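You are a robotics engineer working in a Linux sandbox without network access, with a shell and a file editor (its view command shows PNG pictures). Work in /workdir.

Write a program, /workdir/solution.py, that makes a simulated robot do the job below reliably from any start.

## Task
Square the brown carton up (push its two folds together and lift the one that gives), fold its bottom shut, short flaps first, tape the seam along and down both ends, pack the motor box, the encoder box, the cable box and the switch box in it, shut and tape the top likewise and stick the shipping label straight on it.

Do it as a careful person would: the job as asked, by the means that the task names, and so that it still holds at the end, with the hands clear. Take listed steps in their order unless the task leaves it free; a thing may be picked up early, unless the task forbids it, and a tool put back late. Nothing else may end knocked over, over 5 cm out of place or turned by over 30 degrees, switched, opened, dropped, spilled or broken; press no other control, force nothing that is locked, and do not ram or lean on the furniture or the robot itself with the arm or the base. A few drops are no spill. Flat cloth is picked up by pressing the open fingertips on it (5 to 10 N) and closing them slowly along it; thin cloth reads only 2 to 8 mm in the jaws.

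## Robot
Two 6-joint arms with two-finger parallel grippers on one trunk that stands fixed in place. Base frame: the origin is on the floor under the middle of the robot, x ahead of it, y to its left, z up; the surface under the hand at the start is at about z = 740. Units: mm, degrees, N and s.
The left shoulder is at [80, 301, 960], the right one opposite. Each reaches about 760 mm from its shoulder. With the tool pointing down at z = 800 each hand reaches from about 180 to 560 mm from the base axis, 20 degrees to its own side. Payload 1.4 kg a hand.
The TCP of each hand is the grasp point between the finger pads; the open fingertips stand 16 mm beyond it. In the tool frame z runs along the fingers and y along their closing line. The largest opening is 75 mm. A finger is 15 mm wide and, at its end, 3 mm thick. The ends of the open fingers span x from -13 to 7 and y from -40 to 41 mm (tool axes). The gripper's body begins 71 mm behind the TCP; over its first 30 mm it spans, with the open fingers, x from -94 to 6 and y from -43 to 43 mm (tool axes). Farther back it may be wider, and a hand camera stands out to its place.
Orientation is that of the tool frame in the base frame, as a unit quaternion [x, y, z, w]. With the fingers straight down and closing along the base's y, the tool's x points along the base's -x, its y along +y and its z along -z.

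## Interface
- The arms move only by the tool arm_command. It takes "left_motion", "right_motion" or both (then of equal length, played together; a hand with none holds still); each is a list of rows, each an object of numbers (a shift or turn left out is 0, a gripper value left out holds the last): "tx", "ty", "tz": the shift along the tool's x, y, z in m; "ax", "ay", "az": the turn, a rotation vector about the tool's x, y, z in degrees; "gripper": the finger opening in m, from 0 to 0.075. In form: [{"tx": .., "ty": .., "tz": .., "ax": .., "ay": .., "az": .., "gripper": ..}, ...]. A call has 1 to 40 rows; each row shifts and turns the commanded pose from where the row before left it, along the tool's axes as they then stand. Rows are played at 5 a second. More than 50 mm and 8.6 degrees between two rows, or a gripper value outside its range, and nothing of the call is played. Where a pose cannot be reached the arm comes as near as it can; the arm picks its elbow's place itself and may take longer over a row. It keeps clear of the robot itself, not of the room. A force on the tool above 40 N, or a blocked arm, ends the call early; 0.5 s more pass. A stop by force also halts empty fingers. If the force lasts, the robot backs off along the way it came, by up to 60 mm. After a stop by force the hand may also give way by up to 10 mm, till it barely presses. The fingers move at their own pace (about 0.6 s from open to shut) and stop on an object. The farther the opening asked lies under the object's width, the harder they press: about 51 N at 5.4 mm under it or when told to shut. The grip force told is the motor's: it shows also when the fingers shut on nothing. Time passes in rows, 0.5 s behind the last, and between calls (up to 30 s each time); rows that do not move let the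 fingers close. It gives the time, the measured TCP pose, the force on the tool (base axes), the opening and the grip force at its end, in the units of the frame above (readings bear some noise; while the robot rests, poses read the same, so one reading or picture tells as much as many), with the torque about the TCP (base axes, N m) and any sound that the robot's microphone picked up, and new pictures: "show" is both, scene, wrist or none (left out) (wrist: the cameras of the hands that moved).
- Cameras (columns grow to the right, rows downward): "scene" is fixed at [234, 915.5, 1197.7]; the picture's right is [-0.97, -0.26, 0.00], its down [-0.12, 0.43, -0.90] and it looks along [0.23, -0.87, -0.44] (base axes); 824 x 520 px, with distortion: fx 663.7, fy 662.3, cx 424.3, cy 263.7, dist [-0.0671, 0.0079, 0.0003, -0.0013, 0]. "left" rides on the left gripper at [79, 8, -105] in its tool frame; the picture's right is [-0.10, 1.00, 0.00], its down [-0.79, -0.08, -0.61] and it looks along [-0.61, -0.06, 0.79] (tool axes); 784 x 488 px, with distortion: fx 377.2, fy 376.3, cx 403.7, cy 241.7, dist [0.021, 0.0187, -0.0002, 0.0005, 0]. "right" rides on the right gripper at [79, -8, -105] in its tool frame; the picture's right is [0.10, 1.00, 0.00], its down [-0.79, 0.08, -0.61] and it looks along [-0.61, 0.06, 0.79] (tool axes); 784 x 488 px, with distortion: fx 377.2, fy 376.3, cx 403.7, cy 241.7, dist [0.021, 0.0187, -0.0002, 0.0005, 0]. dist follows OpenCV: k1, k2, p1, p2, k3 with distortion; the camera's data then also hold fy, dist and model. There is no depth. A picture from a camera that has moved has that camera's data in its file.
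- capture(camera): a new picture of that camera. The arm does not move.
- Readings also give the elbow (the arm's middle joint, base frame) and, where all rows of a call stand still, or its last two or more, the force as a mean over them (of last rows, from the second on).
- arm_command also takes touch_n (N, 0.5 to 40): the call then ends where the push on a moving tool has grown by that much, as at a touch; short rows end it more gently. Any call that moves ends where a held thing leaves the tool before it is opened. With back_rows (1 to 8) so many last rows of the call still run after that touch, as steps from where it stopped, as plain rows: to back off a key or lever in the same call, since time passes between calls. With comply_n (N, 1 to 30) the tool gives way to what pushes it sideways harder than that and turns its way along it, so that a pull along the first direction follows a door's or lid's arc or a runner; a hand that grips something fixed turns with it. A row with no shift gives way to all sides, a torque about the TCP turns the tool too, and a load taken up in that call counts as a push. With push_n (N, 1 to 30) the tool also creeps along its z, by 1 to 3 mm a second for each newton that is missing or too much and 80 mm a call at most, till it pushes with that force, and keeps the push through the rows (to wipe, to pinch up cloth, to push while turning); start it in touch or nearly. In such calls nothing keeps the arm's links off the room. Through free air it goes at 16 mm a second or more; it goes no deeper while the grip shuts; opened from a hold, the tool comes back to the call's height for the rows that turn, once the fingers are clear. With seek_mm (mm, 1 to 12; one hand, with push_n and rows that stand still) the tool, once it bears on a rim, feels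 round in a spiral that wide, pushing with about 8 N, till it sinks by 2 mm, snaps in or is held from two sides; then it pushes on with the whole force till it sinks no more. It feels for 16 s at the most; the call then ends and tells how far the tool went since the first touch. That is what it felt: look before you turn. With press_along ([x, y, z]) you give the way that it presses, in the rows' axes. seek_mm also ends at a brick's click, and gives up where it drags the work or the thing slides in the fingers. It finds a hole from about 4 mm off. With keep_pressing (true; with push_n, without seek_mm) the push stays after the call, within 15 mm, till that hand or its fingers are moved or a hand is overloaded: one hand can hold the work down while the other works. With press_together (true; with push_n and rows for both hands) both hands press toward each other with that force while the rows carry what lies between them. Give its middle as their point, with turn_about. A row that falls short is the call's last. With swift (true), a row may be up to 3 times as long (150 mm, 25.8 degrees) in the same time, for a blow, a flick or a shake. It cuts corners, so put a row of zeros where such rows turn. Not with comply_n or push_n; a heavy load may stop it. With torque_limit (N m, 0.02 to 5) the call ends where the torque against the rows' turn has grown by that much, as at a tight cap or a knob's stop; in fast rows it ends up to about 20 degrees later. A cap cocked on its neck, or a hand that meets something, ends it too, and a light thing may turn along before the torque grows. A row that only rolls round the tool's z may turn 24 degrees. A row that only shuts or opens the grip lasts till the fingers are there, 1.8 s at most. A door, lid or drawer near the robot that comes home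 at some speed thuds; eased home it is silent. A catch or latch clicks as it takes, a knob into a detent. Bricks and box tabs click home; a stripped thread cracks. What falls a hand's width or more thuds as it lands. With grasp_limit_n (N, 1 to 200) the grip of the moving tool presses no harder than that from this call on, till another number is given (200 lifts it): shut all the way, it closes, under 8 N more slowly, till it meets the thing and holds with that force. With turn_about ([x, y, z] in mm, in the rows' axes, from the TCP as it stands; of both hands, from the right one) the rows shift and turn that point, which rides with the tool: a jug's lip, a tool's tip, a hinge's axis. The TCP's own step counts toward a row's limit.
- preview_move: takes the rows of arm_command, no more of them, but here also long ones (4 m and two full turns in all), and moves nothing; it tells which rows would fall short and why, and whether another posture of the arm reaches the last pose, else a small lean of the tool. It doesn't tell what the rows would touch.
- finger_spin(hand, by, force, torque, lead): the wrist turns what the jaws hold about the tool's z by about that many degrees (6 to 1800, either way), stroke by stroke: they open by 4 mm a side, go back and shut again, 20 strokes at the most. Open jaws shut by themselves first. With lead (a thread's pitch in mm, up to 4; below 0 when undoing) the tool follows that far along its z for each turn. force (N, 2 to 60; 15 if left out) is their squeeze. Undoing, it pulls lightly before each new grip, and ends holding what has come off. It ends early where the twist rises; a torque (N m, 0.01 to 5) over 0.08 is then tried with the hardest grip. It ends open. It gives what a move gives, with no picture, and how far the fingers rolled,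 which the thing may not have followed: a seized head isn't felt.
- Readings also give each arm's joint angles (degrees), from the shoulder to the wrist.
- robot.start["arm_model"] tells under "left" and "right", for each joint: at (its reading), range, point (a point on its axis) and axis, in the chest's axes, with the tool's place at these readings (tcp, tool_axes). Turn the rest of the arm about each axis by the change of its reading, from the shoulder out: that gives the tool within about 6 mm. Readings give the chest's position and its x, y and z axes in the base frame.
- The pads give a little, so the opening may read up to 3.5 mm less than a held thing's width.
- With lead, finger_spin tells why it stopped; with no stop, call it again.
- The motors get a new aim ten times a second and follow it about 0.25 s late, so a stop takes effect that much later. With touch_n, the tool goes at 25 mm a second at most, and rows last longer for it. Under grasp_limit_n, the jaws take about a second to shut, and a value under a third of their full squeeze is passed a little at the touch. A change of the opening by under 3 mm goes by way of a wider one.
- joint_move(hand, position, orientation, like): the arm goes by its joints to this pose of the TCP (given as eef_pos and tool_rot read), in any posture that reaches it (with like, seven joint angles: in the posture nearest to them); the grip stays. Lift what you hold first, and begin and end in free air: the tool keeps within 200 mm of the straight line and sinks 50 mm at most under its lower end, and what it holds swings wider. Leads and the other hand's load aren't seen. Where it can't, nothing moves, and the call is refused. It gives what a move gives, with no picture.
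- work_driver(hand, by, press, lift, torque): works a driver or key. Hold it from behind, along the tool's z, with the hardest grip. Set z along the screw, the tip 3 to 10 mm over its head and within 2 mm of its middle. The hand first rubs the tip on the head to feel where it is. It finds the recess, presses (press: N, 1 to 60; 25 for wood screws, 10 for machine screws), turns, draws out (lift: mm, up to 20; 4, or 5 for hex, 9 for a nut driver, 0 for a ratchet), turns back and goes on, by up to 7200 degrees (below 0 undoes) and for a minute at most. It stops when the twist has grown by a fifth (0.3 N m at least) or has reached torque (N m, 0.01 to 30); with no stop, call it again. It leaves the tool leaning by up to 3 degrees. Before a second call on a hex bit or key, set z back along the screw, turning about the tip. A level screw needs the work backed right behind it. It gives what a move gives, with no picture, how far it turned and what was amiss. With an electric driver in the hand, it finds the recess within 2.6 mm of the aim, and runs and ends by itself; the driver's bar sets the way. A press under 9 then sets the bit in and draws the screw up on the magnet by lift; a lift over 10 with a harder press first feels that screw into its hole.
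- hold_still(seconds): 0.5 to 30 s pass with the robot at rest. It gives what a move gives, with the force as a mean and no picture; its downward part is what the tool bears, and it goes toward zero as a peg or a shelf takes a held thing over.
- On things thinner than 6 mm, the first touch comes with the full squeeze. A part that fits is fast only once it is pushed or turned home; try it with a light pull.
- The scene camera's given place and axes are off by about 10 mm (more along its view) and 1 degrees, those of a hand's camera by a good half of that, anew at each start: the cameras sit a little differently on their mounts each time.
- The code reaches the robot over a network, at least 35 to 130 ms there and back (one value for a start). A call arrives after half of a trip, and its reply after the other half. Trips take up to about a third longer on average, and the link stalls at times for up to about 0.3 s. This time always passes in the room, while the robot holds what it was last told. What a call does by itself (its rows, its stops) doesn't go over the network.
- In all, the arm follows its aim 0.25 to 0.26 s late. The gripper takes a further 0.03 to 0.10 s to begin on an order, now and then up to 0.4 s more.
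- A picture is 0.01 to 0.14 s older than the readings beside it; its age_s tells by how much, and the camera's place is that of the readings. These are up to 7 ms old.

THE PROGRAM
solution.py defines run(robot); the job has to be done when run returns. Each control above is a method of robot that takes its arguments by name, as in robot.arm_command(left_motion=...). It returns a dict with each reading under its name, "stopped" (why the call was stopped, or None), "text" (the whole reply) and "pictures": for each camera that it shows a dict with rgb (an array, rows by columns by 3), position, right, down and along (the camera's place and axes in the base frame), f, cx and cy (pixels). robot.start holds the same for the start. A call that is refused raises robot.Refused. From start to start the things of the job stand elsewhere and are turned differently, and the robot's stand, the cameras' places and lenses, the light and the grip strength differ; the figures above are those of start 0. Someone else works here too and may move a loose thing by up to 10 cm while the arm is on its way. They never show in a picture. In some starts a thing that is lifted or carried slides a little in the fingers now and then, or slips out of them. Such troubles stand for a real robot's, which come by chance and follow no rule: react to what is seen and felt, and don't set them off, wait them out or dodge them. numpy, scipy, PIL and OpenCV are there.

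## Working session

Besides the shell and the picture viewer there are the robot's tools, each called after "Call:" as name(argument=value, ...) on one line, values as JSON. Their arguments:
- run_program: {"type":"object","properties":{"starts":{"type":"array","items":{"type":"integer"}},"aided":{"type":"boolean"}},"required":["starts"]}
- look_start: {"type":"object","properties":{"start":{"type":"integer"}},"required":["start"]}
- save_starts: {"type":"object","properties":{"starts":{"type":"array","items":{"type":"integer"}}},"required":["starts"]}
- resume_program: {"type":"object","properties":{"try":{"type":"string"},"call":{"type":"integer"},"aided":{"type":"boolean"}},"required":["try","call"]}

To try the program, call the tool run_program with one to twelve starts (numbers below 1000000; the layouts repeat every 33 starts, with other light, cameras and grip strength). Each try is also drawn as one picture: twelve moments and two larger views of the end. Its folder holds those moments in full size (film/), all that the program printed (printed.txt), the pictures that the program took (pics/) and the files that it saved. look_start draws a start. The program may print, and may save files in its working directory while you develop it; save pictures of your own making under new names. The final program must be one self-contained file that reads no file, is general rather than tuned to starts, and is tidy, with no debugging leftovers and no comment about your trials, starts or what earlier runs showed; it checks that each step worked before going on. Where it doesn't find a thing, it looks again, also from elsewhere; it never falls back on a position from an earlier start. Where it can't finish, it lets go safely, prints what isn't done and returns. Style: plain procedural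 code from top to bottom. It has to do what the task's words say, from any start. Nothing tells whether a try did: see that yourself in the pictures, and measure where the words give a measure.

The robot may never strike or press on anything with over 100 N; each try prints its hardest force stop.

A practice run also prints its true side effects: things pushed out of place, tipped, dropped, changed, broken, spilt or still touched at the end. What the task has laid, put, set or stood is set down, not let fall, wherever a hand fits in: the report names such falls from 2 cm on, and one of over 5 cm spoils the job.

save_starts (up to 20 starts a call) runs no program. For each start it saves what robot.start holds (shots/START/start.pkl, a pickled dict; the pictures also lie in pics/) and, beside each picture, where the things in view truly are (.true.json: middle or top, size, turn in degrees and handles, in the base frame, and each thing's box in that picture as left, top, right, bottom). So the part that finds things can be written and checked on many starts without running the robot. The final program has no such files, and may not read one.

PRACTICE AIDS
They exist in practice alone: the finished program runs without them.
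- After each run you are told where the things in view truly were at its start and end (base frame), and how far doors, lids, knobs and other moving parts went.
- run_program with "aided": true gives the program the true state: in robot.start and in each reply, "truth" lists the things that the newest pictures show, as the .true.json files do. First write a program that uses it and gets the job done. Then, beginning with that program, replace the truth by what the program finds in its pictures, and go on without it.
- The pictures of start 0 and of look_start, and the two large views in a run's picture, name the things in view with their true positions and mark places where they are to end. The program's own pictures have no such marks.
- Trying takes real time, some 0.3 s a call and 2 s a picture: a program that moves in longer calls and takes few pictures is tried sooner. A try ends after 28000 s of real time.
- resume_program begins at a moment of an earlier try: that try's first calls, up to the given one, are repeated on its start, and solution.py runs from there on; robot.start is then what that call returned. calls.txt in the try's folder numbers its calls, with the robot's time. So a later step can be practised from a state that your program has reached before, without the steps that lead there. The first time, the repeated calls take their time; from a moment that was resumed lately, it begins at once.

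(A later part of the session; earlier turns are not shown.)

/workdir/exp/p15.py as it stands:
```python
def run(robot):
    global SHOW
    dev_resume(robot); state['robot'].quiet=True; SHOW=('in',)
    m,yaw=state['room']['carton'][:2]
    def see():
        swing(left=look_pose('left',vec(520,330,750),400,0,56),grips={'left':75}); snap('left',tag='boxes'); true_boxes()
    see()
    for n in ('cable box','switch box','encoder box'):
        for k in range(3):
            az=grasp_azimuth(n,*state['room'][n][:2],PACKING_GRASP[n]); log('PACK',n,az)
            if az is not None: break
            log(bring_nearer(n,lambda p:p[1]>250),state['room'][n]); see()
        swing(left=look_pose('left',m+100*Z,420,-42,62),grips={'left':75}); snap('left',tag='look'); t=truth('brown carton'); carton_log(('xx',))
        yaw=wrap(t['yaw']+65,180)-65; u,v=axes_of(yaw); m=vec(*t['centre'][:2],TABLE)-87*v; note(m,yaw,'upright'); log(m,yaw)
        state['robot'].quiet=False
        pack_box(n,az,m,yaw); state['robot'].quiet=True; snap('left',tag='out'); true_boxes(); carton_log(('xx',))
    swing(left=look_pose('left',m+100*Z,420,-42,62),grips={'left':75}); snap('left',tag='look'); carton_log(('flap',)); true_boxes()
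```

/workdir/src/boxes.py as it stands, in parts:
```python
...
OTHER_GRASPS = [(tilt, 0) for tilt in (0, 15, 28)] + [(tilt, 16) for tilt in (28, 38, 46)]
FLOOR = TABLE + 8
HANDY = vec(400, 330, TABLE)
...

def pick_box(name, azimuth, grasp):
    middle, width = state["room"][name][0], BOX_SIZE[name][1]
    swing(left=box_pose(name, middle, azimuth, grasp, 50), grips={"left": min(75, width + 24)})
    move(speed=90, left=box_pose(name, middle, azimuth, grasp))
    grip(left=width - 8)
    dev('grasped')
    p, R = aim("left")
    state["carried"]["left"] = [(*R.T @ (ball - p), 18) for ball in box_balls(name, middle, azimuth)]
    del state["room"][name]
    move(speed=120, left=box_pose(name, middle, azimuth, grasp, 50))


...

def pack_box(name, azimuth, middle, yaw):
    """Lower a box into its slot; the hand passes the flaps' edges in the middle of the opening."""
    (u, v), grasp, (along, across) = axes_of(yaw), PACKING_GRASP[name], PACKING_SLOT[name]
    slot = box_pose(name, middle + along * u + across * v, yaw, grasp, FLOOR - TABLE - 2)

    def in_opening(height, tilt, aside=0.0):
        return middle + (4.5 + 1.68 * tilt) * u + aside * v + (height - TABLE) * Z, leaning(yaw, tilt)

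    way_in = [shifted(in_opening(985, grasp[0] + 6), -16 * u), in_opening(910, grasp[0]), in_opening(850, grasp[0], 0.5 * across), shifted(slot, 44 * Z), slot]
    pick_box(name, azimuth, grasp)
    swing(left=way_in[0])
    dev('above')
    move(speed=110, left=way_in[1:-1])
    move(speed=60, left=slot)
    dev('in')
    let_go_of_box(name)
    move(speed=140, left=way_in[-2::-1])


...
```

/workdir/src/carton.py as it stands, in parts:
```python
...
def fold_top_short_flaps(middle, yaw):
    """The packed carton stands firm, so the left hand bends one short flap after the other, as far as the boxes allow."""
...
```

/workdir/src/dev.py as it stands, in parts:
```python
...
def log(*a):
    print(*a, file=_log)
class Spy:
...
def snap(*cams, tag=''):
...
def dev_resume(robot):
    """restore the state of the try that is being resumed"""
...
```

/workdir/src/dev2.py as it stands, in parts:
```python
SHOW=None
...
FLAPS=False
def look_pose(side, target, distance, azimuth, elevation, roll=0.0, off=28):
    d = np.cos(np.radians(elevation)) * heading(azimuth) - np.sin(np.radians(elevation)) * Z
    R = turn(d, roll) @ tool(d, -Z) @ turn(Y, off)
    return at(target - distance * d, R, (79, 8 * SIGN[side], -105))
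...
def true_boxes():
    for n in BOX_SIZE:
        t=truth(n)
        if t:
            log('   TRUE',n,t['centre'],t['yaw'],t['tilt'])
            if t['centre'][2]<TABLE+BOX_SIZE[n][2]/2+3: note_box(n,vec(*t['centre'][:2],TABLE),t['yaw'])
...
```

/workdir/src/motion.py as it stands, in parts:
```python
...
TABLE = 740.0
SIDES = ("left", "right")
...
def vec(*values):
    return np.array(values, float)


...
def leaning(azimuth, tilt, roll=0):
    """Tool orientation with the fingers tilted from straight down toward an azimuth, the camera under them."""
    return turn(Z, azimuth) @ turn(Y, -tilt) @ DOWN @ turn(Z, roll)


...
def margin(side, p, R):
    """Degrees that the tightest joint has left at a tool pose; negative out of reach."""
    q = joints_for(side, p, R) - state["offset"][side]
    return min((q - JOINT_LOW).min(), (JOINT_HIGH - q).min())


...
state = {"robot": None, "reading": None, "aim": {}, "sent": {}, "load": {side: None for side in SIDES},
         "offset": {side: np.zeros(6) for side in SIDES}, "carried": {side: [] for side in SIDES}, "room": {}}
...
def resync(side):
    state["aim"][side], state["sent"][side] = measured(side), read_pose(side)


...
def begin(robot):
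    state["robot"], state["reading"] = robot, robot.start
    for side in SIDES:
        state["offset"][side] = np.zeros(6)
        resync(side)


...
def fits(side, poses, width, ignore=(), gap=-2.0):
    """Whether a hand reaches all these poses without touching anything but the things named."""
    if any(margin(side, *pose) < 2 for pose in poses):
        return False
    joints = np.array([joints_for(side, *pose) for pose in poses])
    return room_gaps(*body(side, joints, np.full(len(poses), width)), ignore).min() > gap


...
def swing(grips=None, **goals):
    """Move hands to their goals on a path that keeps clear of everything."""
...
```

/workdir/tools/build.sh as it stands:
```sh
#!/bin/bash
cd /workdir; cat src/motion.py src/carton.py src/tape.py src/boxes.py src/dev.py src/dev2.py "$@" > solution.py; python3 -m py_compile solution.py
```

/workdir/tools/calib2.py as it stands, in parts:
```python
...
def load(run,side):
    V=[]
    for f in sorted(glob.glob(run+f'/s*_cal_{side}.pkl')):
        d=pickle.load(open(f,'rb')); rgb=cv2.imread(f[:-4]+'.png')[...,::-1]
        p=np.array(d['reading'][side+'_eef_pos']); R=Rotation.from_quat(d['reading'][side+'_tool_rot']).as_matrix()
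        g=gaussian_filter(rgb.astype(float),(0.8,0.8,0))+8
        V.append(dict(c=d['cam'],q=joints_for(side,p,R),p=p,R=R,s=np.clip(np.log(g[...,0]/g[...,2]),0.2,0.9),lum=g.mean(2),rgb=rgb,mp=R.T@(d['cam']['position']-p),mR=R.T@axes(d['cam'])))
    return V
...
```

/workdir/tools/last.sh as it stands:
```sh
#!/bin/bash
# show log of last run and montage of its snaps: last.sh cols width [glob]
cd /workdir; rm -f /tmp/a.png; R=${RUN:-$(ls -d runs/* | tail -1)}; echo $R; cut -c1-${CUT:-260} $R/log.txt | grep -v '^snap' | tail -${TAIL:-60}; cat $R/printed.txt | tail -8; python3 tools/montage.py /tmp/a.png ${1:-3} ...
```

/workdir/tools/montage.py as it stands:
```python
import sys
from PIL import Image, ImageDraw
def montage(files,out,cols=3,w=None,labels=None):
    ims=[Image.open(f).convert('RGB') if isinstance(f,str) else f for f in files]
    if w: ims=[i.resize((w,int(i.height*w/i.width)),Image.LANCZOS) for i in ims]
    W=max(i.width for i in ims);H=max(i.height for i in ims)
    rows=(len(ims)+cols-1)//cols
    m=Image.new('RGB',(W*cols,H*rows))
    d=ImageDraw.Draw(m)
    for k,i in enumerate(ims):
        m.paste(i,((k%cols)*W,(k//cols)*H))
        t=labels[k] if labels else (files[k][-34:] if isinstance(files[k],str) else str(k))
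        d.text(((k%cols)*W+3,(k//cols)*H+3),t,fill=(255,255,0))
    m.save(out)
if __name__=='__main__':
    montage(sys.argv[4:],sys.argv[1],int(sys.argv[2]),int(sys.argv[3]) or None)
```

Call:
resume_program(try="066_start4", call=187, aided=true)

```text
start 4: the program crashed; ended at 357 s after 2 calls; force stops 0; side effects: none; picture: runs/067_start4/film.png
truly, at the start (base frame, mm): brown carton middle [430.0, 105.0, 742.0], turned -90.0 degrees; motor box middle [492.0, 329.0, 760.0], turned -51.0 degrees; brown carton inside top [385.0, 105.0, 828.0], turned -90.0 degrees; encoder box middle [512.0, 459.0, 757.0], turned -89.0 degrees; cable box middle [634.0, 184.0, 754.0], turned -118.0 degrees; switch box middle [625.0, 440.0, 755.0], turned 146.0 degrees; shipping label middle [625.0, -335.0, 815.0], turned -90.0 degrees; tennis ball middle [360.0, 500.0, 777.0], turned -90.0 degrees; brown carton back bottom flap middle [336.0, -65.0, 752.0], turned to 0.0 degrees (shut 90.0, open 0.0); brown carton right bottom flap middle [340.0, -100.0, 745.0], turned to -0.0 degrees (shut 90.0, open 0.0); white dish middle [360.0, 500.0, 751.0], turned -90.0 degrees; brown carton back wall middle [430.0, -65.0, 752.0], turned to 178.0 degrees (shut 90.0, open 0.0); brown carton front bottom flap middle [336.0, 105.0, 742.0], turned to 0.0 degrees (shut 90.0, open 0.0); brown carton right wall middle [430.0, -100.0, 745.0], turned to 2.0 degrees (shut 90.0, open 0.0); blue shorts middle [26.0, 643.0, 766.0], its own corners (two of the hem, then the upper outer ends) [[76.0, 628.0, 741.0], [-6.0, 598.0, 741.0], [-17.0, 655.0, 761.0], [-9.0, 674.0, 741.0]], the middle of its top edge [-56.0, 623.0, 759.0], 28% lying open; brown carton left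 bottom flap middle [340.0, 140.0, 749.0], turned to 0.0 degrees (shut 90.0, open 0.0)
truly, at the end (base frame, mm): brown carton middle [448.0, 18.0, 792.0], turned -39.0 degrees; encoder box middle [512.0, 459.0, 757.0], turned -89.0 degrees; cable box middle [419.0, 304.0, 754.0], turned -106.0 degrees; switch box middle [524.0, 341.0, 755.0], turned 137.0 degrees; shipping label middle [625.0, -335.0, 815.0], turned -90.0 degrees; tennis ball middle [360.0, 500.0, 777.0], turned -90.0 degrees; white dish middle [360.0, 500.0, 751.0], turned -90.0 degrees; brown carton left top flap middle [300.0, 26.0, 882.0], turned to -1.3 degrees (shut 90.0, open 0.0); brown carton front top flap middle [448.0, 17.0, 886.0], turned to 0.6 degrees (shut 90.0, open 0.0); red tape gun middle [399.0, -363.0, 769.0], turned 49.0 degrees; brown carton back top flap middle [343.0, -120.0, 886.0], turned to 0.6 degrees (shut 90.0, open 0.0); brown carton left wall middle [301.0, 26.0, 792.0], turned to 87.8 degrees (shut 90.0, open 0.0); brown carton left bottom flap middle [336.0, 0.0, 746.0], turned to 89.9 degrees (shut 90.0, open 0.0); brown carton back wall middle [343.0, -120.0, 792.0], turned to 92.2 degrees (shut 90.0, open 0.0); brown carton right top flap middle [489.0, -128.0, 882.0], turned to 1.4 degrees (shut 90.0, open 0.0)
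truly, parts that move: brown carton back bottom flap turns from 90 (shut) to 0 (open) degrees: 0 at the start, 0 to 90.2 on the way, 90.1 at the end; brown carton right bottom flap turns from 90 (shut) to 0 (open) degrees: -0 at the start, -0 to 90 on the way, 89.9 at the end; brown carton back wall turns from 90 (shut) to 0 (open) degrees: 178 at the start, 92.2 to 178 on the way, 92.2 at the end; brown carton front bottom flap turns from 90 (shut) to 0 (open) degrees: 0 at the start, 0 to 90.2 on the way, 90.2 at the end; brown carton right wall turns from 90 (shut) to 0 (open) degrees: 2 at the start, 2 to 87.8 on the way, 87.8 at the end; brown carton left bottom flap turns from 90 (shut) to 0 (open) degrees: 0 at the start, 0 to 90 on the way, 89.9 at the end; brown carton left top flap turns from 90 (shut) to 0 (open) degrees: 1.1 at the start, -1.3 to 1.1 on the way, -1.3 at the end; brown carton back top flap turns from 90 (shut) to 0 (open) degrees: 0.8 at the start, 0.6 to 0.8 on the way, 0.6 at the end
Traceback (most recent call last):
  File "solution.py", line 1032, in run
    swing(left=look_pose('left',m+100*Z,420,-42,62),grips={'left':75}); snap('left',tag='look'); t=truth('brown carton'); carton_log(('xx',))
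    ~~~~~^^^^^^^^^^^^^^^^^^^^^^^^^^^^^^^^^^^^^^^^^^^^^^^^^^^^^^^^^^^^^
  File "solution.py", line 367, in swing
    check_reach(side, [goal])
    ~~~~~~~~~~~^^^^^^^^^^^^^^
  File "solution.py", line 188, in check_reach
    raise Failed(f"the {side} hand cannot reach {np.round(p)}")
<run_path>.Failed: the left hand cannot reach [ 307.   30. 1106.]
```

```bash
cd /workdir; CUT=170 TAIL=90 tools/last.sh 4 450
```

```text
runs/067_start4
resumed /workdir/runs/066_start4/states.pkl 187
   TRUE motor box [359.0, -59.0, 767.0] -39.0 3
   TRUE encoder box [512.0, 459.0, 757.0] -89.0 0
   TRUE cable box [419.0, 304.0, 754.0] -106.0 0
   TRUE switch box [524.0, 341.0, 755.0] 137.0 0
PACK cable box 74.0
    swing(left=look_pose('left',m+100*Z,420,-42,62),grips={'left':75}); snap('left',tag='look'); t=truth('brown carton'); carton_log(('xx',))
    ~~~~~^^^^^^^^^^^^^^^^^^^^^^^^^^^^^^^^^^^^^^^^^^^^^^^^^^^^^^^^^^^^^
  File "solution.py", line 367, in swing
    check_reach(side, [goal])
    ~~~~~~~~~~~^^^^^^^^^^^^^^
  File "solution.py", line 188, in check_reach
    raise Failed(f"the {side} hand cannot reach {np.round(p)}")
<run_path>.Failed: the left hand cannot reach [ 307.   30. 1106.]
```

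```bash
cd /workdir; sed -i "s/swing(left=look_pose('left',m+100\*Z,420,-42,62),grips={'left':75}); snap('left',tag='look');/snap('scene',tag='look');/" exp/p15.py; tools/build.sh exp/p15.py
```

```text
(no output)
```

Call:
resume_program(try="066_start4", call=187, aided=true)

```text
start 4: the program ran to its end; ended at 429 s after 49 calls; force stops 0; side effects: none; picture: runs/068_start4/film.png
truly, at the start (base frame, mm): brown carton middle [430.0, 105.0, 742.0], turned -90.0 degrees; motor box middle [492.0, 329.0, 760.0], turned -51.0 degrees; brown carton inside top [385.0, 105.0, 828.0], turned -90.0 degrees; encoder box middle [512.0, 459.0, 757.0], turned -89.0 degrees; cable box middle [634.0, 184.0, 754.0], turned -118.0 degrees; switch box middle [625.0, 440.0, 755.0], turned 146.0 degrees; shipping label middle [625.0, -335.0, 815.0], turned -90.0 degrees; tennis ball middle [360.0, 500.0, 777.0], turned -90.0 degrees; brown carton back bottom flap middle [336.0, -65.0, 752.0], turned to 0.0 degrees (shut 90.0, open 0.0); brown carton right bottom flap middle [340.0, -100.0, 745.0], turned to -0.0 degrees (shut 90.0, open 0.0); white dish middle [360.0, 500.0, 751.0], turned -90.0 degrees; brown carton back wall middle [430.0, -65.0, 752.0], turned to 178.0 degrees (shut 90.0, open 0.0); brown carton front bottom flap middle [336.0, 105.0, 742.0], turned to 0.0 degrees (shut 90.0, open 0.0); brown carton right wall middle [430.0, -100.0, 745.0], turned to 2.0 degrees (shut 90.0, open 0.0); blue shorts middle [26.0, 643.0, 766.0], its own corners (two of the hem, then the upper outer ends) [[76.0, 628.0, 741.0], [-6.0, 598.0, 741.0], [-17.0, 655.0, 761.0], [-9.0, 674.0, 741.0]], the middle of its top edge [-56.0, 623.0, 759.0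], 28% lying open; brown carton left bottom flap middle [340.0, 140.0, 749.0], turned to 0.0 degrees (shut 90.0, open 0.0)
truly, at the end (base frame, mm): brown carton middle [449.0, 17.0, 792.0], turned -39.0 degrees; switch box middle [436.0, -124.0, 762.0], turned 142.0 degrees; shipping label middle [625.0, -335.0, 815.0], turned -90.0 degrees; brown carton right top flap middle [491.0, -128.0, 882.0], turned to 1.4 degrees (shut 90.0, open 0.0); brown carton back top flap middle [345.0, -121.0, 886.0], turned to 0.6 degrees (shut 90.0, open 0.0); brown carton front top flap middle [449.0, 18.0, 886.0], turned to -0.7 degrees (shut 90.0, open 0.0); brown carton left top flap middle [301.0, 25.0, 882.0], turned to -1.5 degrees (shut 90.0, open 0.0); brown carton right wall middle [492.0, -129.0, 792.0], turned to 87.8 degrees (shut 90.0, open 0.0); brown carton back wall middle [345.0, -122.0, 792.0], turned to 92.2 degrees (shut 90.0, open 0.0); brown carton right bottom flap middle [457.0, -103.0, 746.0], turned to 89.9 degrees (shut 90.0, open 0.0); brown carton back bottom flap middle [372.0, -88.0, 742.0], turned to 90.1 degrees (shut 90.0, open 0.0); brown carton left wall middle [302.0, 24.0, 792.0], turned to 87.8 degrees (shut 90.0, open 0.0); red tape gun middle [399.0, -363.0, 769.0], turned 49.0 degrees; label feeder middle [651.0, -335.0, 777.0], turned -90.0 degrees; leaflet middle [799.0, 20.0, 873.0], turned -90.0 degrees
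truly, parts that move: brown carton back bottom flap turns from 90 (shut) to 0 (open) degrees: 0 at the start, 0 to 90.1 on the way, 90.1 at the end; brown carton right bottom flap turns from 90 (shut) to 0 (open) degrees: -0 at the start, -0 to 89.9 on the way, 89.9 at the end; brown carton back wall turns from 90 (shut) to 0 (open) degrees: 178 at the start, 92.2 to 178 on the way, 92.2 at the end; brown carton front bottom flap turns from 90 (shut) to 0 (open) degrees: 0 at the start, 0 to 90.2 on the way, 90.2 at the end; brown carton right wall turns from 90 (shut) to 0 (open) degrees: 2 at the start, 2 to 87.8 on the way, 87.8 at the end; brown carton left bottom flap turns from 90 (shut) to 0 (open) degrees: 0 at the start, 0 to 89.9 on the way, 89.9 at the end; brown carton left top flap turns from 90 (shut) to 0 (open) degrees: -1.3 at the start, -1.9 to -1.3 on the way, -1.5 at the end; brown carton front top flap turns from 90 (shut) to 0 (open) degrees: 0.6 at the start, -0.7 to 0.6 on the way, -0.7 at the end
```

```bash
cd /workdir; CUT=170 TAIL=90 tools/last.sh 4 450
```

```text
runs/068_start4
resumed /workdir/runs/066_start4/states.pkl 187
   TRUE encoder box [512.0, 459.0, 757.0] -89.0 0
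   TRUE cable box [419.0, 304.0, 754.0] -106.0 0
   TRUE switch box [524.0, 341.0, 755.0] 137.0 0
PACK cable box 74.0
   TRUE c[448.0, 18.0, 792.0] yaw-39.0 tilt90
[393.2 -49.6 740. ] -39.0
#191 t=359.4 rt=8  L[428.5 330.8 816.2] e[ 1.  -3.   3.2] F[ 0.  -0.4  0.6] w74.7 
#192 t=360.7 rt=9  L[429.8 329.9 767. ] e[ 2.2 -3.9  4. ] F[-1.3  0.6 -0.8] w74.7 
#193 t=362.2 rt=12  L[428.8 331.4 765.4] e[ 1.2 -2.4  2.4] F[ 0.6  0.4 -0.3] w49.3 
#194 t=363.3 rt=15  L[425.1 331.3 810.6] e[-2.4 -2.5 -2.4] F[ 0.1 -0.5 -1.1] w49.3 
#195 t=368.3 rt=26  L[410.5 -62.7 990.9] e[-1.2  1.9  5.9] F[-1.2  0.7 -1.4] w49.3 
#196 t=370.7 rt=32  L[427.4 -31.8 814.7] e[ 1.2 -0.6  1.7] F[ 2.8 -2.7 -0.9] w49.3 
#197 t=372.0 rt=36  L[429.3 -32.3 778.7] e[ 3.2 -1.1  9.7] F[-3.5  2.9  2.3] w49.3 
   TRUE c[448.0, 18.0, 792.0] yaw-39.0 tilt90 lewa=87.8
#199 t=373.1 rt=40  L[429.  -33.3 778.7] e[ 2.8 -2.1  9.7] F[-1.7 -0.1  1. ] w63.4 
#200 t=375.6 rt=44  L[412.5 -62.4 985.9] e[0.8 2.1 0.9] F[-3.1  3.8 -2.8] w63.4 
   TRUE c[449.0, 22.0, 792.0] yaw-38.0 tilt90
PACK switch box None
   LOW MARGIN left 1.0 [ 458.   -19.9 1043.3] [-40.9  50.9  17.3  82.1   5.9   1.9]
True (array([400., 325., 740.]), 0, 35.0, 22.5, 770.0)
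   TRUE encoder box [512.0, 459.0, 757.0] -89.0 0
   TRUE cable box [407.0, -14.0, 760.0] 141.0 3
   TRUE switch box [398.0, 321.0, 755.0] 180.0 0
PACK switch box 360.0
   TRUE c[449.0, 22.0, 792.0] yaw-38.0 tilt90
[395.4 -46.6 740. ] -38.0
#213 t=391.6 rt=74  L[382.1 320.1 812.9] e[ 3.1 -0.9 -0.1] F[1.3 0.1 0.2] w68.9 
#214 t=392.8 rt=76  L[383.1 320.7 766.4] e[ 4.1 -0.3  3.4] F[0.4 0.2 2.6] w68.9 
#215 t=394.2 rt=78  L[382.5 319.2 765.9] e[ 3.5 -1.8  2.9] F[-0.9 -0.8  1.6] w44.3 
#216 t=395.5 rt=81  L[376.1 319.1 810.5] e[-2.9 -1.9 -2.5] F[-1.1 -1.2 -2.1] w44.3 
#217 t=398.9 rt=89  L[427.7 -71.8 991.7] e[-3.7  2.8  6.7] F[-4.7  5.9 -3.6] w43.9 
#218 t=401.3 rt=93  L[ 423.3 -108.5  818.2] e[1.3 3.2 5.2] F[ 0.8 -0.7  0.3] w43.9 
#219 t=402.6 rt=96  L[ 426.6 -110.1  777.3] e[4.7 1.6 8.3] F[-4.5  6.1  2.6] w43.9 
   TRUE c[449.0, 22.0, 792.0] yaw-38.0 tilt90 lewa=87.8
#221 t=404.0 rt=100  L[ 424.4 -111.8  777.7] e[ 2.4 -0.1  8.7] F[-0.8  0.1 -0.1] w56.0 
#222 t=406.6 rt=103  L[430.9 -73.9 986.2] e[-0.5  0.7  1.2] F[-0.9  1.6 -2.9] w56.0 
   TRUE c[449.0, 17.0, 792.0] yaw-39.0 tilt90
PACK encoder box 91.0
   TRUE c[449.0, 17.0, 792.0] yaw-39.0 tilt90
[394.2 -50.6 740. ] -39.0
#225 t=412.2 rt=113  L[514.  438.2 817.2] e[ 1.7 -2.8  4.2] F[-3.3  0.6 -0.4] w74.0 
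#226 t=413.3 rt=114  L[516.1 438.1 768.5] e[ 3.8 -2.9  5.5] F[-1.   0.1  1.5] w74.0 
#227 t=414.8 rt=117  L[515.9 438.9 768.9] e[ 3.6 -2.1  5.9] F[-2.3 -1.   1.2] w47.5 
#228 t=416.0 rt=120  L[510.8 438.6 808.9] e[-1.5 -2.4 -4.1] F[ 0.3  0.  -1.2] w47.5 
#229 t=420.5 rt=127  L[ 535.    41.5 1005.4] e[105.3 120.8  20.4] F[ 6.6 -2.7  2.2] w42.3 heard: thud ; stopped in row 19 (left hand): the held thing left the tool; the c
#230 t=423.9 rt=130  L[460.2 -61.1 815. ] e[-2.7  0.   2. ] F[-4.3  3.6  0.8] w42.3 
#231 t=425.3 rt=132  L[458.9 -62.2 772.3] e[-4.  -1.1  3.3] F[-3.6  3.3  1.2] w42.3 
   TRUE c[449.0, 17.0, 792.0] yaw-39.0 tilt90 lewa=87.8
#233 t=426.3 rt=135  L[459.9 -61.  771. ] e[-3.   0.2  2. ] F[-3.3  2.6  0.3] w61.4 
#234 t=428.9 rt=139  L[431.7 -78.  978.5] e[ 1.9  1.4 -6.5] F[-2.9  3.1 -3.5] w61.4 
   TRUE switch box [436.0, -124.0, 762.0] 142.0 0
   TRUE c[449.0, 17.0, 792.0] yaw-39.0 tilt90
   TRUE c[449.0, 17.0, 792.0] yaw-39.0 tilt90 babo=90.1 bato=0.6 frto=-0.7 leto=-1.5 ribo=89.9 rito=1.4
   TRUE switch box [436.0, -124.0, 762.0] 142.0 0
```

View /tmp/a.png

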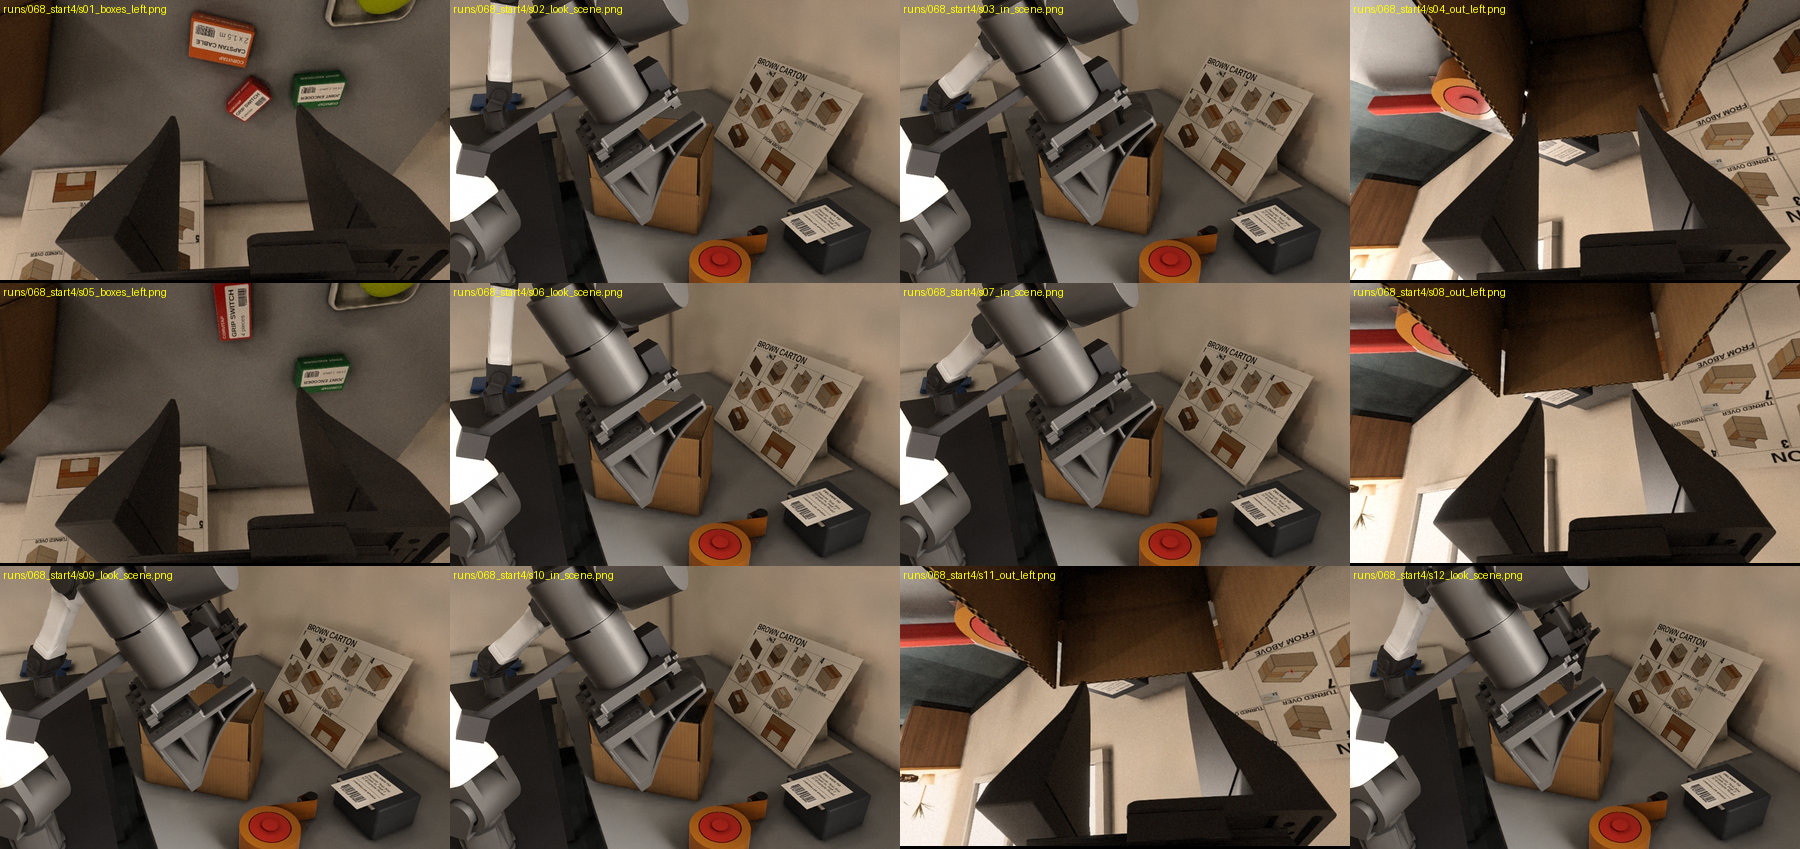

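```bash
cd /workdir; ls runs/068_start4 runs/068_start4/film; tail -12 runs/068_start4/calls.txt | cut -c1-200; grep '#229' runs/068_start4/log.txt
```

```text
runs/068_start4:
calls.txt
film
film.png
log.txt
pics
printed.txt
s01_boxes_left.pkl
s01_boxes_left.png
s02_look_scene.pkl
s02_look_scene.png
s03_in_scene.pkl
s03_in_scene.png
s04_out_left.pkl
s04_out_left.png
s05_boxes_left.pkl
s05_boxes_left.png
s06_look_scene.pkl
s06_look_scene.png
s07_in_scene.pkl
s07_in_scene.png
s08_out_left.pkl
s08_out_left.png
s09_look_scene.pkl
s09_look_scene.png
s10_in_scene.pkl
s10_in_scene.png
s11_out_left.pkl
s11_out_left.png
s12_look_scene.pkl
s12_look_scene.png
solution.py
states.pkl

runs/068_start4/film:
00_354s.png
01_357s.png
02_357s.png
03_372s.png
04_390s.png
05_403s.png
06_403s.png
07_407s.png
08_425s.png
09_429s.png
10_429s.png
11_429s.png
225 412.2 s arm_command
226 413.3 s arm_command
227 414.8 s arm_command
228 416.0 s arm_command
229 420.5 s arm_command
230 423.9 s arm_command
231 425.3 s arm_command
232 425.3 s capture
233 426.3 s arm_command
234 428.9 s arm_command
235 428.9 s capture
236 429.0 s capture
#229 t=420.5 rt=127  L[ 535.    41.5 1005.4] e[105.3 120.8  20.4] F[ 6.6 -2.7  2.2] w42.3 heard: thud ; stopped in row 19 (left hand): the held thing left the tool; the commanded pose is now the measured one
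```

```bash
cd /workdir; python3 tools/montage.py /tmp/a.png 2 800 runs/068_start4/film/07_407s.png runs/068_start4/film/08_425s.png
```

```text
(no output)
```

View /tmp/a.png

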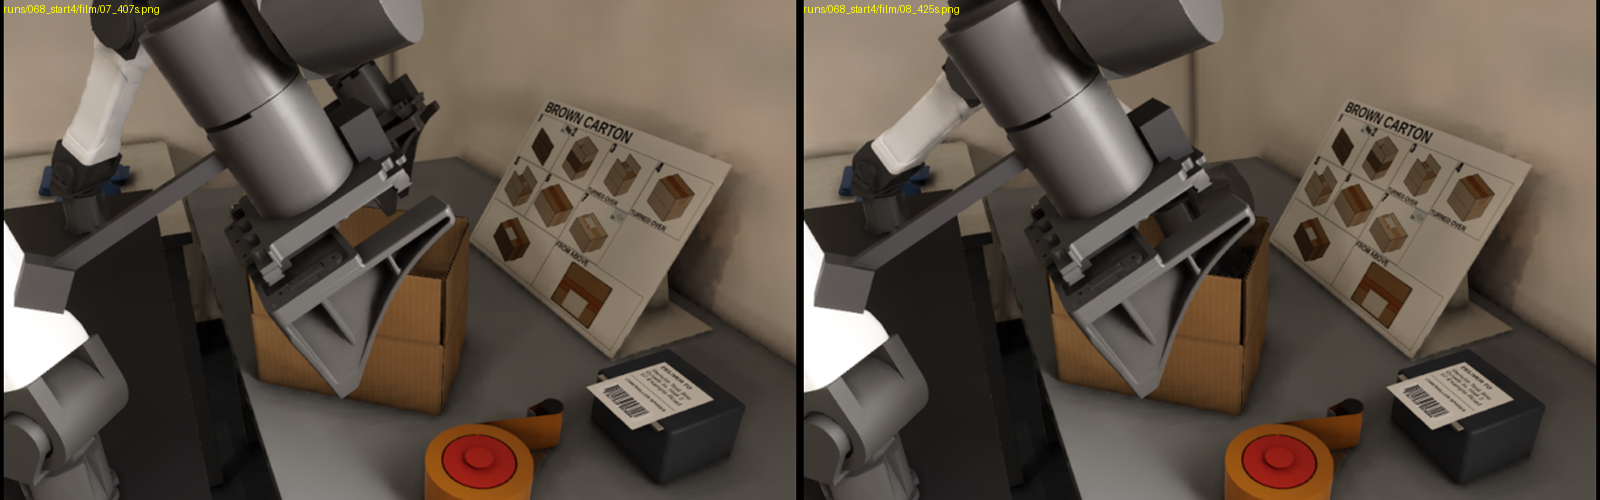

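```bash
cd /workdir; cat >> src/dev2.py <<'E'
def view_pose(side,target,distance,azimuth,elevation):
    C=[(abs(d-distance)/5+abs(a)/3+abs(e-elevation)+abs(r)/5,d,azimuth+a,e,r) for d in (distance-100,distance-50,distance,distance+50) for a in range(-60,61,15) for e in range(30,86,8) for r in (0,25,-25)]
    for _,d,a,e,r in sorted(C):
        p=look_pose(side,target,d,a,e,r)
        if margin(side,*p)>8 and fits(side,[p],75,gap=25): log('   VIEW',d,a,e,r); return p
E
cat > exp/p16.py <<'E'
def run(robot):
    global SHOW,FLAPS
    dev_resume(robot); state['robot'].quiet=True; state['carried']['left']=[]; FLAPS=True
    m,yaw=state['room']['carton'][:2]
    swing(left=view_pose('left',vec(600,80,750),380,-30,60),grips={'left':75},right=(vec(200,-520,1000),leaning(-40,25))); snap('left',tag='boxes'); true_boxes()
    swing(left=view_pose('left',m+10*Z,380,-42,70),grips={'left':75}); snap('left',tag='inside'); true_boxes()
    state['robot'].quiet=False
    fold_top_short_flaps(m,yaw)
E
tools/build.sh exp/p16.py
```

```text
(no output)
```

Call:
resume_program(try="068_start4", call=229, aided=true)

```text
start 4: the program crashed; ended at 421 s after 0 calls; force stops 0; side effects: spares encoder is still touched; picture: runs/069_start4/film.png
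truly, at the start (base frame, mm): brown carton middle [430.0, 105.0, 742.0], turned -90.0 degrees; motor box middle [492.0, 329.0, 760.0], turned -51.0 degrees; brown carton inside top [385.0, 105.0, 828.0], turned -90.0 degrees; encoder box middle [512.0, 459.0, 757.0], turned -89.0 degrees; cable box middle [634.0, 184.0, 754.0], turned -118.0 degrees; switch box middle [625.0, 440.0, 755.0], turned 146.0 degrees; shipping label middle [625.0, -335.0, 815.0], turned -90.0 degrees; tennis ball middle [360.0, 500.0, 777.0], turned -90.0 degrees; brown carton back bottom flap middle [336.0, -65.0, 752.0], turned to 0.0 degrees (shut 90.0, open 0.0); brown carton right bottom flap middle [340.0, -100.0, 745.0], turned to -0.0 degrees (shut 90.0, open 0.0); white dish middle [360.0, 500.0, 751.0], turned -90.0 degrees; brown carton back wall middle [430.0, -65.0, 752.0], turned to 178.0 degrees (shut 90.0, open 0.0); brown carton front bottom flap middle [336.0, 105.0, 742.0], turned to 0.0 degrees (shut 90.0, open 0.0); brown carton right wall middle [430.0, -100.0, 745.0], turned to 2.0 degrees (shut 90.0, open 0.0); blue shorts middle [26.0, 643.0, 766.0], its own corners (two of the hem, then the upper outer ends) [[76.0, 628.0, 741.0], [-6.0, 598.0, 741.0], [-17.0, 655.0, 761.0], [-9.0, 674.0, 741.0]], the middle of its top edge [-56.0, 623.0, 759.0], 28% lying open; brown carton left bottom flap middle [340.0, 140.0, 749.0], turned to 0.0 degrees (shut 90.0, open 0.0)
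truly, at the end (base frame, mm): brown carton middle [449.0, 17.0, 792.0], turned -39.0 degrees; encoder box middle [443.0, -89.0, 981.0], turned 141.0 degrees; switch box middle [436.0, -125.0, 762.0], turned 143.0 degrees; shipping label middle [625.0, -335.0, 815.0], turned -90.0 degrees; brown carton right top flap middle [490.0, -129.0, 882.0], turned to 1.4 degrees (shut 90.0, open 0.0); brown carton back top flap middle [344.0, -121.0, 886.0], turned to 0.6 degrees (shut 90.0, open 0.0); brown carton front top flap middle [449.0, 17.0, 886.0], turned to -0.7 degrees (shut 90.0, open 0.0); brown carton left top flap middle [301.0, 25.0, 882.0], turned to -1.5 degrees (shut 90.0, open 0.0); brown carton right wall middle [491.0, -129.0, 792.0], turned to 87.8 degrees (shut 90.0, open 0.0); brown carton back wall middle [344.0, -122.0, 792.0], turned to 92.2 degrees (shut 90.0, open 0.0); brown carton right bottom flap middle [456.0, -103.0, 746.0], turned to 89.9 degrees (shut 90.0, open 0.0); brown carton left wall middle [302.0, 24.0, 792.0], turned to 87.8 degrees (shut 90.0, open 0.0); brown carton back bottom flap middle [371.0, -88.0, 742.0], turned to 90.1 degrees (shut 90.0, open 0.0); red tape gun middle [399.0, -363.0, 769.0], turned 49.0 degrees; label feeder middle [651.0, -335.0, 777.0], turned -90.0 degrees; leaflet middle [799.0, 20.0, 873.0], turned -90.0 degrees
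truly, parts that move: brown carton back bottom flap turns from 90 (shut) to 0 (open) degrees: 0 at the start, 0 to 90.1 on the way, 90.1 at the end; brown carton right bottom flap turns from 90 (shut) to 0 (open) degrees: -0 at the start, -0 to 89.9 on the way, 89.9 at the end; brown carton back wall turns from 90 (shut) to 0 (open) degrees: 178 at the start, 92.2 to 178 on the way, 92.2 at the end; brown carton front bottom flap turns from 90 (shut) to 0 (open) degrees: 0 at the start, 0 to 0 on the way, 0 at the end; brown carton right wall turns from 90 (shut) to 0 (open) degrees: 2 at the start, 2 to 87.8 on the way, 87.8 at the end; brown carton left bottom flap turns from 90 (shut) to 0 (open) degrees: 0 at the start, 0 to 0 on the way, 0 at the end; brown carton left top flap turns from 90 (shut) to 0 (open) degrees: -1.3 at the start, -1.9 to -1.3 on the way, -1.5 at the end; brown carton front top flap turns from 90 (shut) to 0 (open) degrees: 0.6 at the start, -0.7 to 0.6 on the way, -0.7 at the end
Traceback (most recent call last):
  File "solution.py", line 1028, in run
    m,yaw=state['room']['carton'][:2]
          ~~~~~~~~~~~~~^^^^^^^^^^
KeyError: 'carton'
```

```bash
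cd /workdir; CUT=170 TAIL=90 tools/last.sh 4 450
```

```text
runs/069_start4
NO STATE FOUND 421.5 [425.3, -74.2, 991.4] [239.7, -418.4, 1039.7]
  File "<frozen runpy>", line 203, in _run_module_as_main
  File "<frozen runpy>", line 88, in _run_code
  File "solution.py", line 1028, in run
    m,yaw=state['room']['carton'][:2]
          ~~~~~~~~~~~~~^^^^^^^^^^
KeyError: 'carton'Traceback (most recent call last):
  File "/workdir/tools/montage.py", line 16, in <module>
    montage(sys.argv[4:],sys.argv[1],int(sys.argv[2]),int(sys.argv[3]) or None)
    ~~~~~~~^^^^^^^^^^^^^^^^^^^^^^^^^^^^^^^^^^^^^^^^^^^^^^^^^^^^^^^^^^^^^^^^^^^^
  File "/workdir/tools/montage.py", line 4, in montage
    ims=[Image.open(f).convert('RGB') if isinstance(f,str) else f for f in files]
         ~~~~~~~~~~^^^
    fp = builtins.open(filename, "rb")
FileNotFoundError: [Errno 2] No such file or directory: 'runs/069_start4/s*.png'
```

View /tmp/a.png

```text
The path /tmp/a.png does not exist. Please provide a valid path.
```

```bash
cd /workdir; python3 - <<'E'
s=open('src/boxes.py').read()
s=s.replace("def pack_box(name, azimuth, middle, yaw):","def pack_box(name, middle, yaw):").replace("    pick_box(name, azimuth, grasp)\n    swing(left=way_in[0])","    swing(left=way_in[0])")
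s=s.replace("FLOOR = TABLE + 8","FLOOR = TABLE + 6")
open('src/boxes.py','w').write(s)
E
cat > exp/p16.py <<'E'
def run(robot):
    global SHOW,FLAPS
    dev_resume(robot); state['robot'].quiet=True; FLAPS=True; SHOW=('pre','short','rest')
    m,yaw=state['room']['carton'][:2]
    pack_box('encoder box',m,yaw)
    swing(left=view_pose('left',m+10*Z,380,-42,70),grips={'left':75},right=(vec(200,-520,1000),leaning(-40,25))); snap('left',tag='inside'); true_boxes()
    state['robot'].quiet=False
    fold_top_short_flaps(m,yaw)
E
tools/build.sh exp/p16.py
```

```text
(no output)
```

Call:
resume_program(try="068_start4", call=228, aided=true)

```text
start 4: the program crashed; ended at 414 s after 0 calls; force stops 3, the hardest at 120 N; side effects: spares cable was dropped, not set down; cable box was let fall 7 cm into its place; picture: runs/070_start4/film.png
truly, at the start (base frame, mm): brown carton middle [430.0, 105.0, 742.0], turned -90.0 degrees; motor box middle [492.0, 329.0, 760.0], turned -51.0 degrees; brown carton inside top [385.0, 105.0, 828.0], turned -90.0 degrees; encoder box middle [512.0, 459.0, 757.0], turned -89.0 degrees; cable box middle [634.0, 184.0, 754.0], turned -118.0 degrees; switch box middle [625.0, 440.0, 755.0], turned 146.0 degrees; shipping label middle [625.0, -335.0, 815.0], turned -90.0 degrees; tennis ball middle [360.0, 500.0, 777.0], turned -90.0 degrees; brown carton back bottom flap middle [336.0, -65.0, 752.0], turned to 0.0 degrees (shut 90.0, open 0.0); brown carton right bottom flap middle [340.0, -100.0, 745.0], turned to -0.0 degrees (shut 90.0, open 0.0); white dish middle [360.0, 500.0, 751.0], turned -90.0 degrees; brown carton back wall middle [430.0, -65.0, 752.0], turned to 178.0 degrees (shut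 90.0, open 0.0); brown carton front bottom flap middle [336.0, 105.0, 742.0], turned to 0.0 degrees (shut 90.0, open 0.0); brown carton right wall middle [430.0, -100.0, 745.0], turned to 2.0 degrees (shut 90.0, open 0.0); blue shorts middle [26.0, 643.0, 766.0], its own corners (two of the hem, then the upper outer ends) [[76.0, 628.0, 741.0], [-6.0, 598.0, 741.0], [-17.0, 655.0, 761.0], [-9.0, 674.0, 741.0]], the middle of its top edge [-56.0, 623.0, 759.0], 28% lying open; brown carton left bottom flap middle [340.0, 140.0, 749.0], turned to 0.0 degrees (shut 90.0, open 0.0)
truly, at the end (base frame, mm): brown carton middle [448.0, 18.0, 792.0], turned -39.0 degrees; encoder box middle [512.0, 459.0, 757.0], turned -89.0 degrees; switch box middle [524.0, 341.0, 755.0], turned 137.0 degrees; shipping label middle [625.0, -335.0, 815.0], turned -90.0 degrees; white dish middle [360.0, 500.0, 751.0], turned -90.0 degrees; blue shorts middle [26.0, 643.0, 766.0], its own corners (two of the hem, then the upper outer ends) [[76.0, 628.0, 741.0], [-6.0, 598.0, 741.0], [-17.0, 655.0, 761.0], [-9.0, 674.0, 741.0]], the middle of its top edge [-56.0, 623.0, 759.0], 28% lying open; red tape gun middle [399.0, -363.0, 769.0], turned 49.0 degrees; brown carton back top flap middle [343.0, -120.0, 886.0], turned to 0.6 degrees (shut 90.0, open 0.0); brown carton back wall middle [343.0, -120.0, 792.0], turned to 92.2 degrees (shut 90.0, open 0.0); brown carton right top flap middle [489.0, -128.0, 882.0], turned to 1.4 degrees (shut 90.0, open 0.0); folded blue shorts middle [22.0, 895.0, 763.0], turned 1.0 degrees; folded blue shorts middle [20.0, 894.0, 747.0], turned -1.0 degrees
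truly, parts that move: brown carton back bottom flap turns from 90 (shut) to 0 (open) degrees: 0 at the start, 0 to 90.1 on the way, 90.1 at the end; brown carton right bottom flap turns from 90 (shut) to 0 (open) degrees: -0 at the start, -0 to 89.9 on the way, 89.9 at the end; brown carton back wall turns from 90 (shut) to 0 (open) degrees: 178 at the start, 92.2 to 178 on the way, 92.2 at the end; brown carton front bottom flap turns from 90 (shut) to 0 (open) degrees: 0 at the start, 0 to 0 on the way, 0 at the end; brown carton right wall turns from 90 (shut) to 0 (open) degrees: 2 at the start, 2 to 87.8 on the way, 87.8 at the end; brown carton left bottom flap turns from 90 (shut) to 0 (open) degrees: 0 at the start, 0 to 0 on the way, 0 at the end; brown carton left top flap turns from 90 (shut) to 0 (open) degrees: -1.3 at the start, -1.3 to -1.3 on the way, -1.3 at the end; brown carton front top flap turns from 90 (shut) to 0 (open) degrees: 0.6 at the start, 0.6 to 0.6 on the way, 0.6 at the end
Traceback (most recent call last):
  File "solution.py", line 1027, in run
    m,yaw=state['room']['carton'][:2]
          ~~~~~~~~~~~~~^^^^^^^^^^
KeyError: 'carton'
```

```bash
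cd /workdir; CUT=170 TAIL=90 tools/last.sh 4 450
```

```text
runs/070_start4
NO STATE FOUND 414.3 [217.2, 515.6, 796.6] [240.1, -418.2, 1039.5]
  File "<frozen runpy>", line 203, in _run_module_as_main
  File "<frozen runpy>", line 88, in _run_code
  File "solution.py", line 1027, in run
    m,yaw=state['room']['carton'][:2]
          ~~~~~~~~~~~~~^^^^^^^^^^
KeyError: 'carton'Traceback (most recent call last):
  File "/workdir/tools/montage.py", line 16, in <module>
    montage(sys.argv[4:],sys.argv[1],int(sys.argv[2]),int(sys.argv[3]) or None)
    ~~~~~~~^^^^^^^^^^^^^^^^^^^^^^^^^^^^^^^^^^^^^^^^^^^^^^^^^^^^^^^^^^^^^^^^^^^^
  File "/workdir/tools/montage.py", line 4, in montage
    ims=[Image.open(f).convert('RGB') if isinstance(f,str) else f for f in files]
         ~~~~~~~~~~^^^
    fp = builtins.open(filename, "rb")
FileNotFoundError: [Errno 2] No such file or directory: 'runs/070_start4/s*.png'
```

View /tmp/a.png

```text
The path /tmp/a.png does not exist. Please provide a valid path.
```

```bash
cd /workdir; cat >> src/dev2.py <<'E'
def dev_load(robot,run,call):
    begin(Spy(robot))
    with open(f'/workdir/runs/{run}/states.pkl','rb') as fh:
        while True:
            try: n,t,lp,rp,keep,lost=pickle.load(fh)
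            except EOFError: break
            if n<=call: best=keep
    state.update(best); state['robot'].n=call
    for side in SIDES: resync(side)
E
sed -i "s/dev_resume(robot);/dev_load(robot,'068_start4',229); log(opening('left'));/" exp/p16.py; tools/build.sh exp/p16.py
```

```text
(no output)
```

Call:
resume_program(try="068_start4", call=229, aided=true)

```text
start 4: the program ran to its end; ended at 463 s after 23 calls; force stops 0; side effects: none; picture: runs/071_start4/film.png
truly, at the start (base frame, mm): brown carton middle [430.0, 105.0, 742.0], turned -90.0 degrees; motor box middle [492.0, 329.0, 760.0], turned -51.0 degrees; brown carton inside top [385.0, 105.0, 828.0], turned -90.0 degrees; encoder box middle [512.0, 459.0, 757.0], turned -89.0 degrees; cable box middle [634.0, 184.0, 754.0], turned -118.0 degrees; switch box middle [625.0, 440.0, 755.0], turned 146.0 degrees; shipping label middle [625.0, -335.0, 815.0], turned -90.0 degrees; tennis ball middle [360.0, 500.0, 777.0], turned -90.0 degrees; brown carton back bottom flap middle [336.0, -65.0, 752.0], turned to 0.0 degrees (shut 90.0, open 0.0); brown carton right bottom flap middle [340.0, -100.0, 745.0], turned to -0.0 degrees (shut 90.0, open 0.0); white dish middle [360.0, 500.0, 751.0], turned -90.0 degrees; brown carton back wall middle [430.0, -65.0, 752.0], turned to 178.0 degrees (shut 90.0, open 0.0); brown carton front bottom flap middle [336.0, 105.0, 742.0], turned to 0.0 degrees (shut 90.0, open 0.0); brown carton right wall middle [430.0, -100.0, 745.0], turned to 2.0 degrees (shut 90.0, open 0.0); blue shorts middle [26.0, 643.0, 766.0], its own corners (two of the hem, then the upper outer ends) [[76.0, 628.0, 741.0], [-6.0, 598.0, 741.0], [-17.0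, 655.0, 761.0], [-9.0, 674.0, 741.0]], the middle of its top edge [-56.0, 623.0, 759.0], 28% lying open; brown carton left bottom flap middle [340.0, 140.0, 749.0], turned to 0.0 degrees (shut 90.0, open 0.0)
truly, at the end (base frame, mm): brown carton middle [393.0, 69.0, 792.0], turned -40.0 degrees; motor box middle [297.0, -10.0, 767.0], turned -43.0 degrees; encoder box middle [417.0, -27.0, 765.0], turned 139.0 degrees; cable box middle [350.0, 36.0, 760.0], turned 140.0 degrees; switch box middle [377.0, -73.0, 762.0], turned 142.0 degrees; shipping label middle [625.0, -335.0, 815.0], turned -90.0 degrees; brown carton back top flap middle [286.0, -68.0, 886.0], turned to 0.6 degrees (shut 90.0, open 0.0); brown carton front top flap middle [393.0, 69.0, 886.0], turned to -0.6 degrees (shut 90.0, open 0.0); brown carton left top flap middle [247.0, 78.0, 882.0], turned to 1.3 degrees (shut 90.0, open 0.0); brown carton right top flap middle [422.0, -70.0, 880.0], turned to 17.6 degrees (shut 90.0, open 0.0); brown carton back wall middle [286.0, -68.0, 792.0], turned to 92.2 degrees (shut 90.0, open 0.0); brown carton left wall middle [246.0, 79.0, 792.0], turned to 87.8 degrees (shut 90.0, open 0.0); brown carton right wall middle [433.0, -78.0, 792.0], turned to 87.8 degrees (shut 90.0, open 0.0); brown carton back bottom flap middle [314.0, -35.0, 742.0], turned to 90.0 degrees (shut 90.0, open 0.0); brown carton front bottom flap middle [365.0, 36.0, 742.0], turned to 90.1 degrees (shut 90.0, open 0.0); brown carton left bottom flap middle [280.0, 52.0, 745.0], turned to 89.8 degrees (shut 90.0, open 0.0)
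truly, parts that move: brown carton back bottom flap turns from 90 (shut) to 0 (open) degrees: 0 at the start, 0 to 90.1 on the way, 90 at the end; brown carton right bottom flap turns from 90 (shut) to 0 (open) degrees: -0 at the start, -0 to 89.9 on the way, 89.8 at the end; brown carton back wall turns from 90 (shut) to 0 (open) degrees: 178 at the start, 92.2 to 178 on the way, 92.2 at the end; brown carton front bottom flap turns from 90 (shut) to 0 (open) degrees: 0 at the start, 0 to 90.2 on the way, 90.1 at the end; brown carton right wall turns from 90 (shut) to 0 (open) degrees: 2 at the start, 2 to 87.8 on the way, 87.8 at the end; brown carton left bottom flap turns from 90 (shut) to 0 (open) degrees: 0 at the start, 0 to 89.9 on the way, 89.8 at the end; brown carton right top flap turns from 90 (shut) to 0 (open) degrees: 1.4 at the start, 1.4 to 34.8 on the way, 17.6 at the end; brown carton back top flap turns from 90 (shut) to 0 (open) degrees: 0.6 at the start, 0.6 to 0.6 on the way, 0.6 at the end
```

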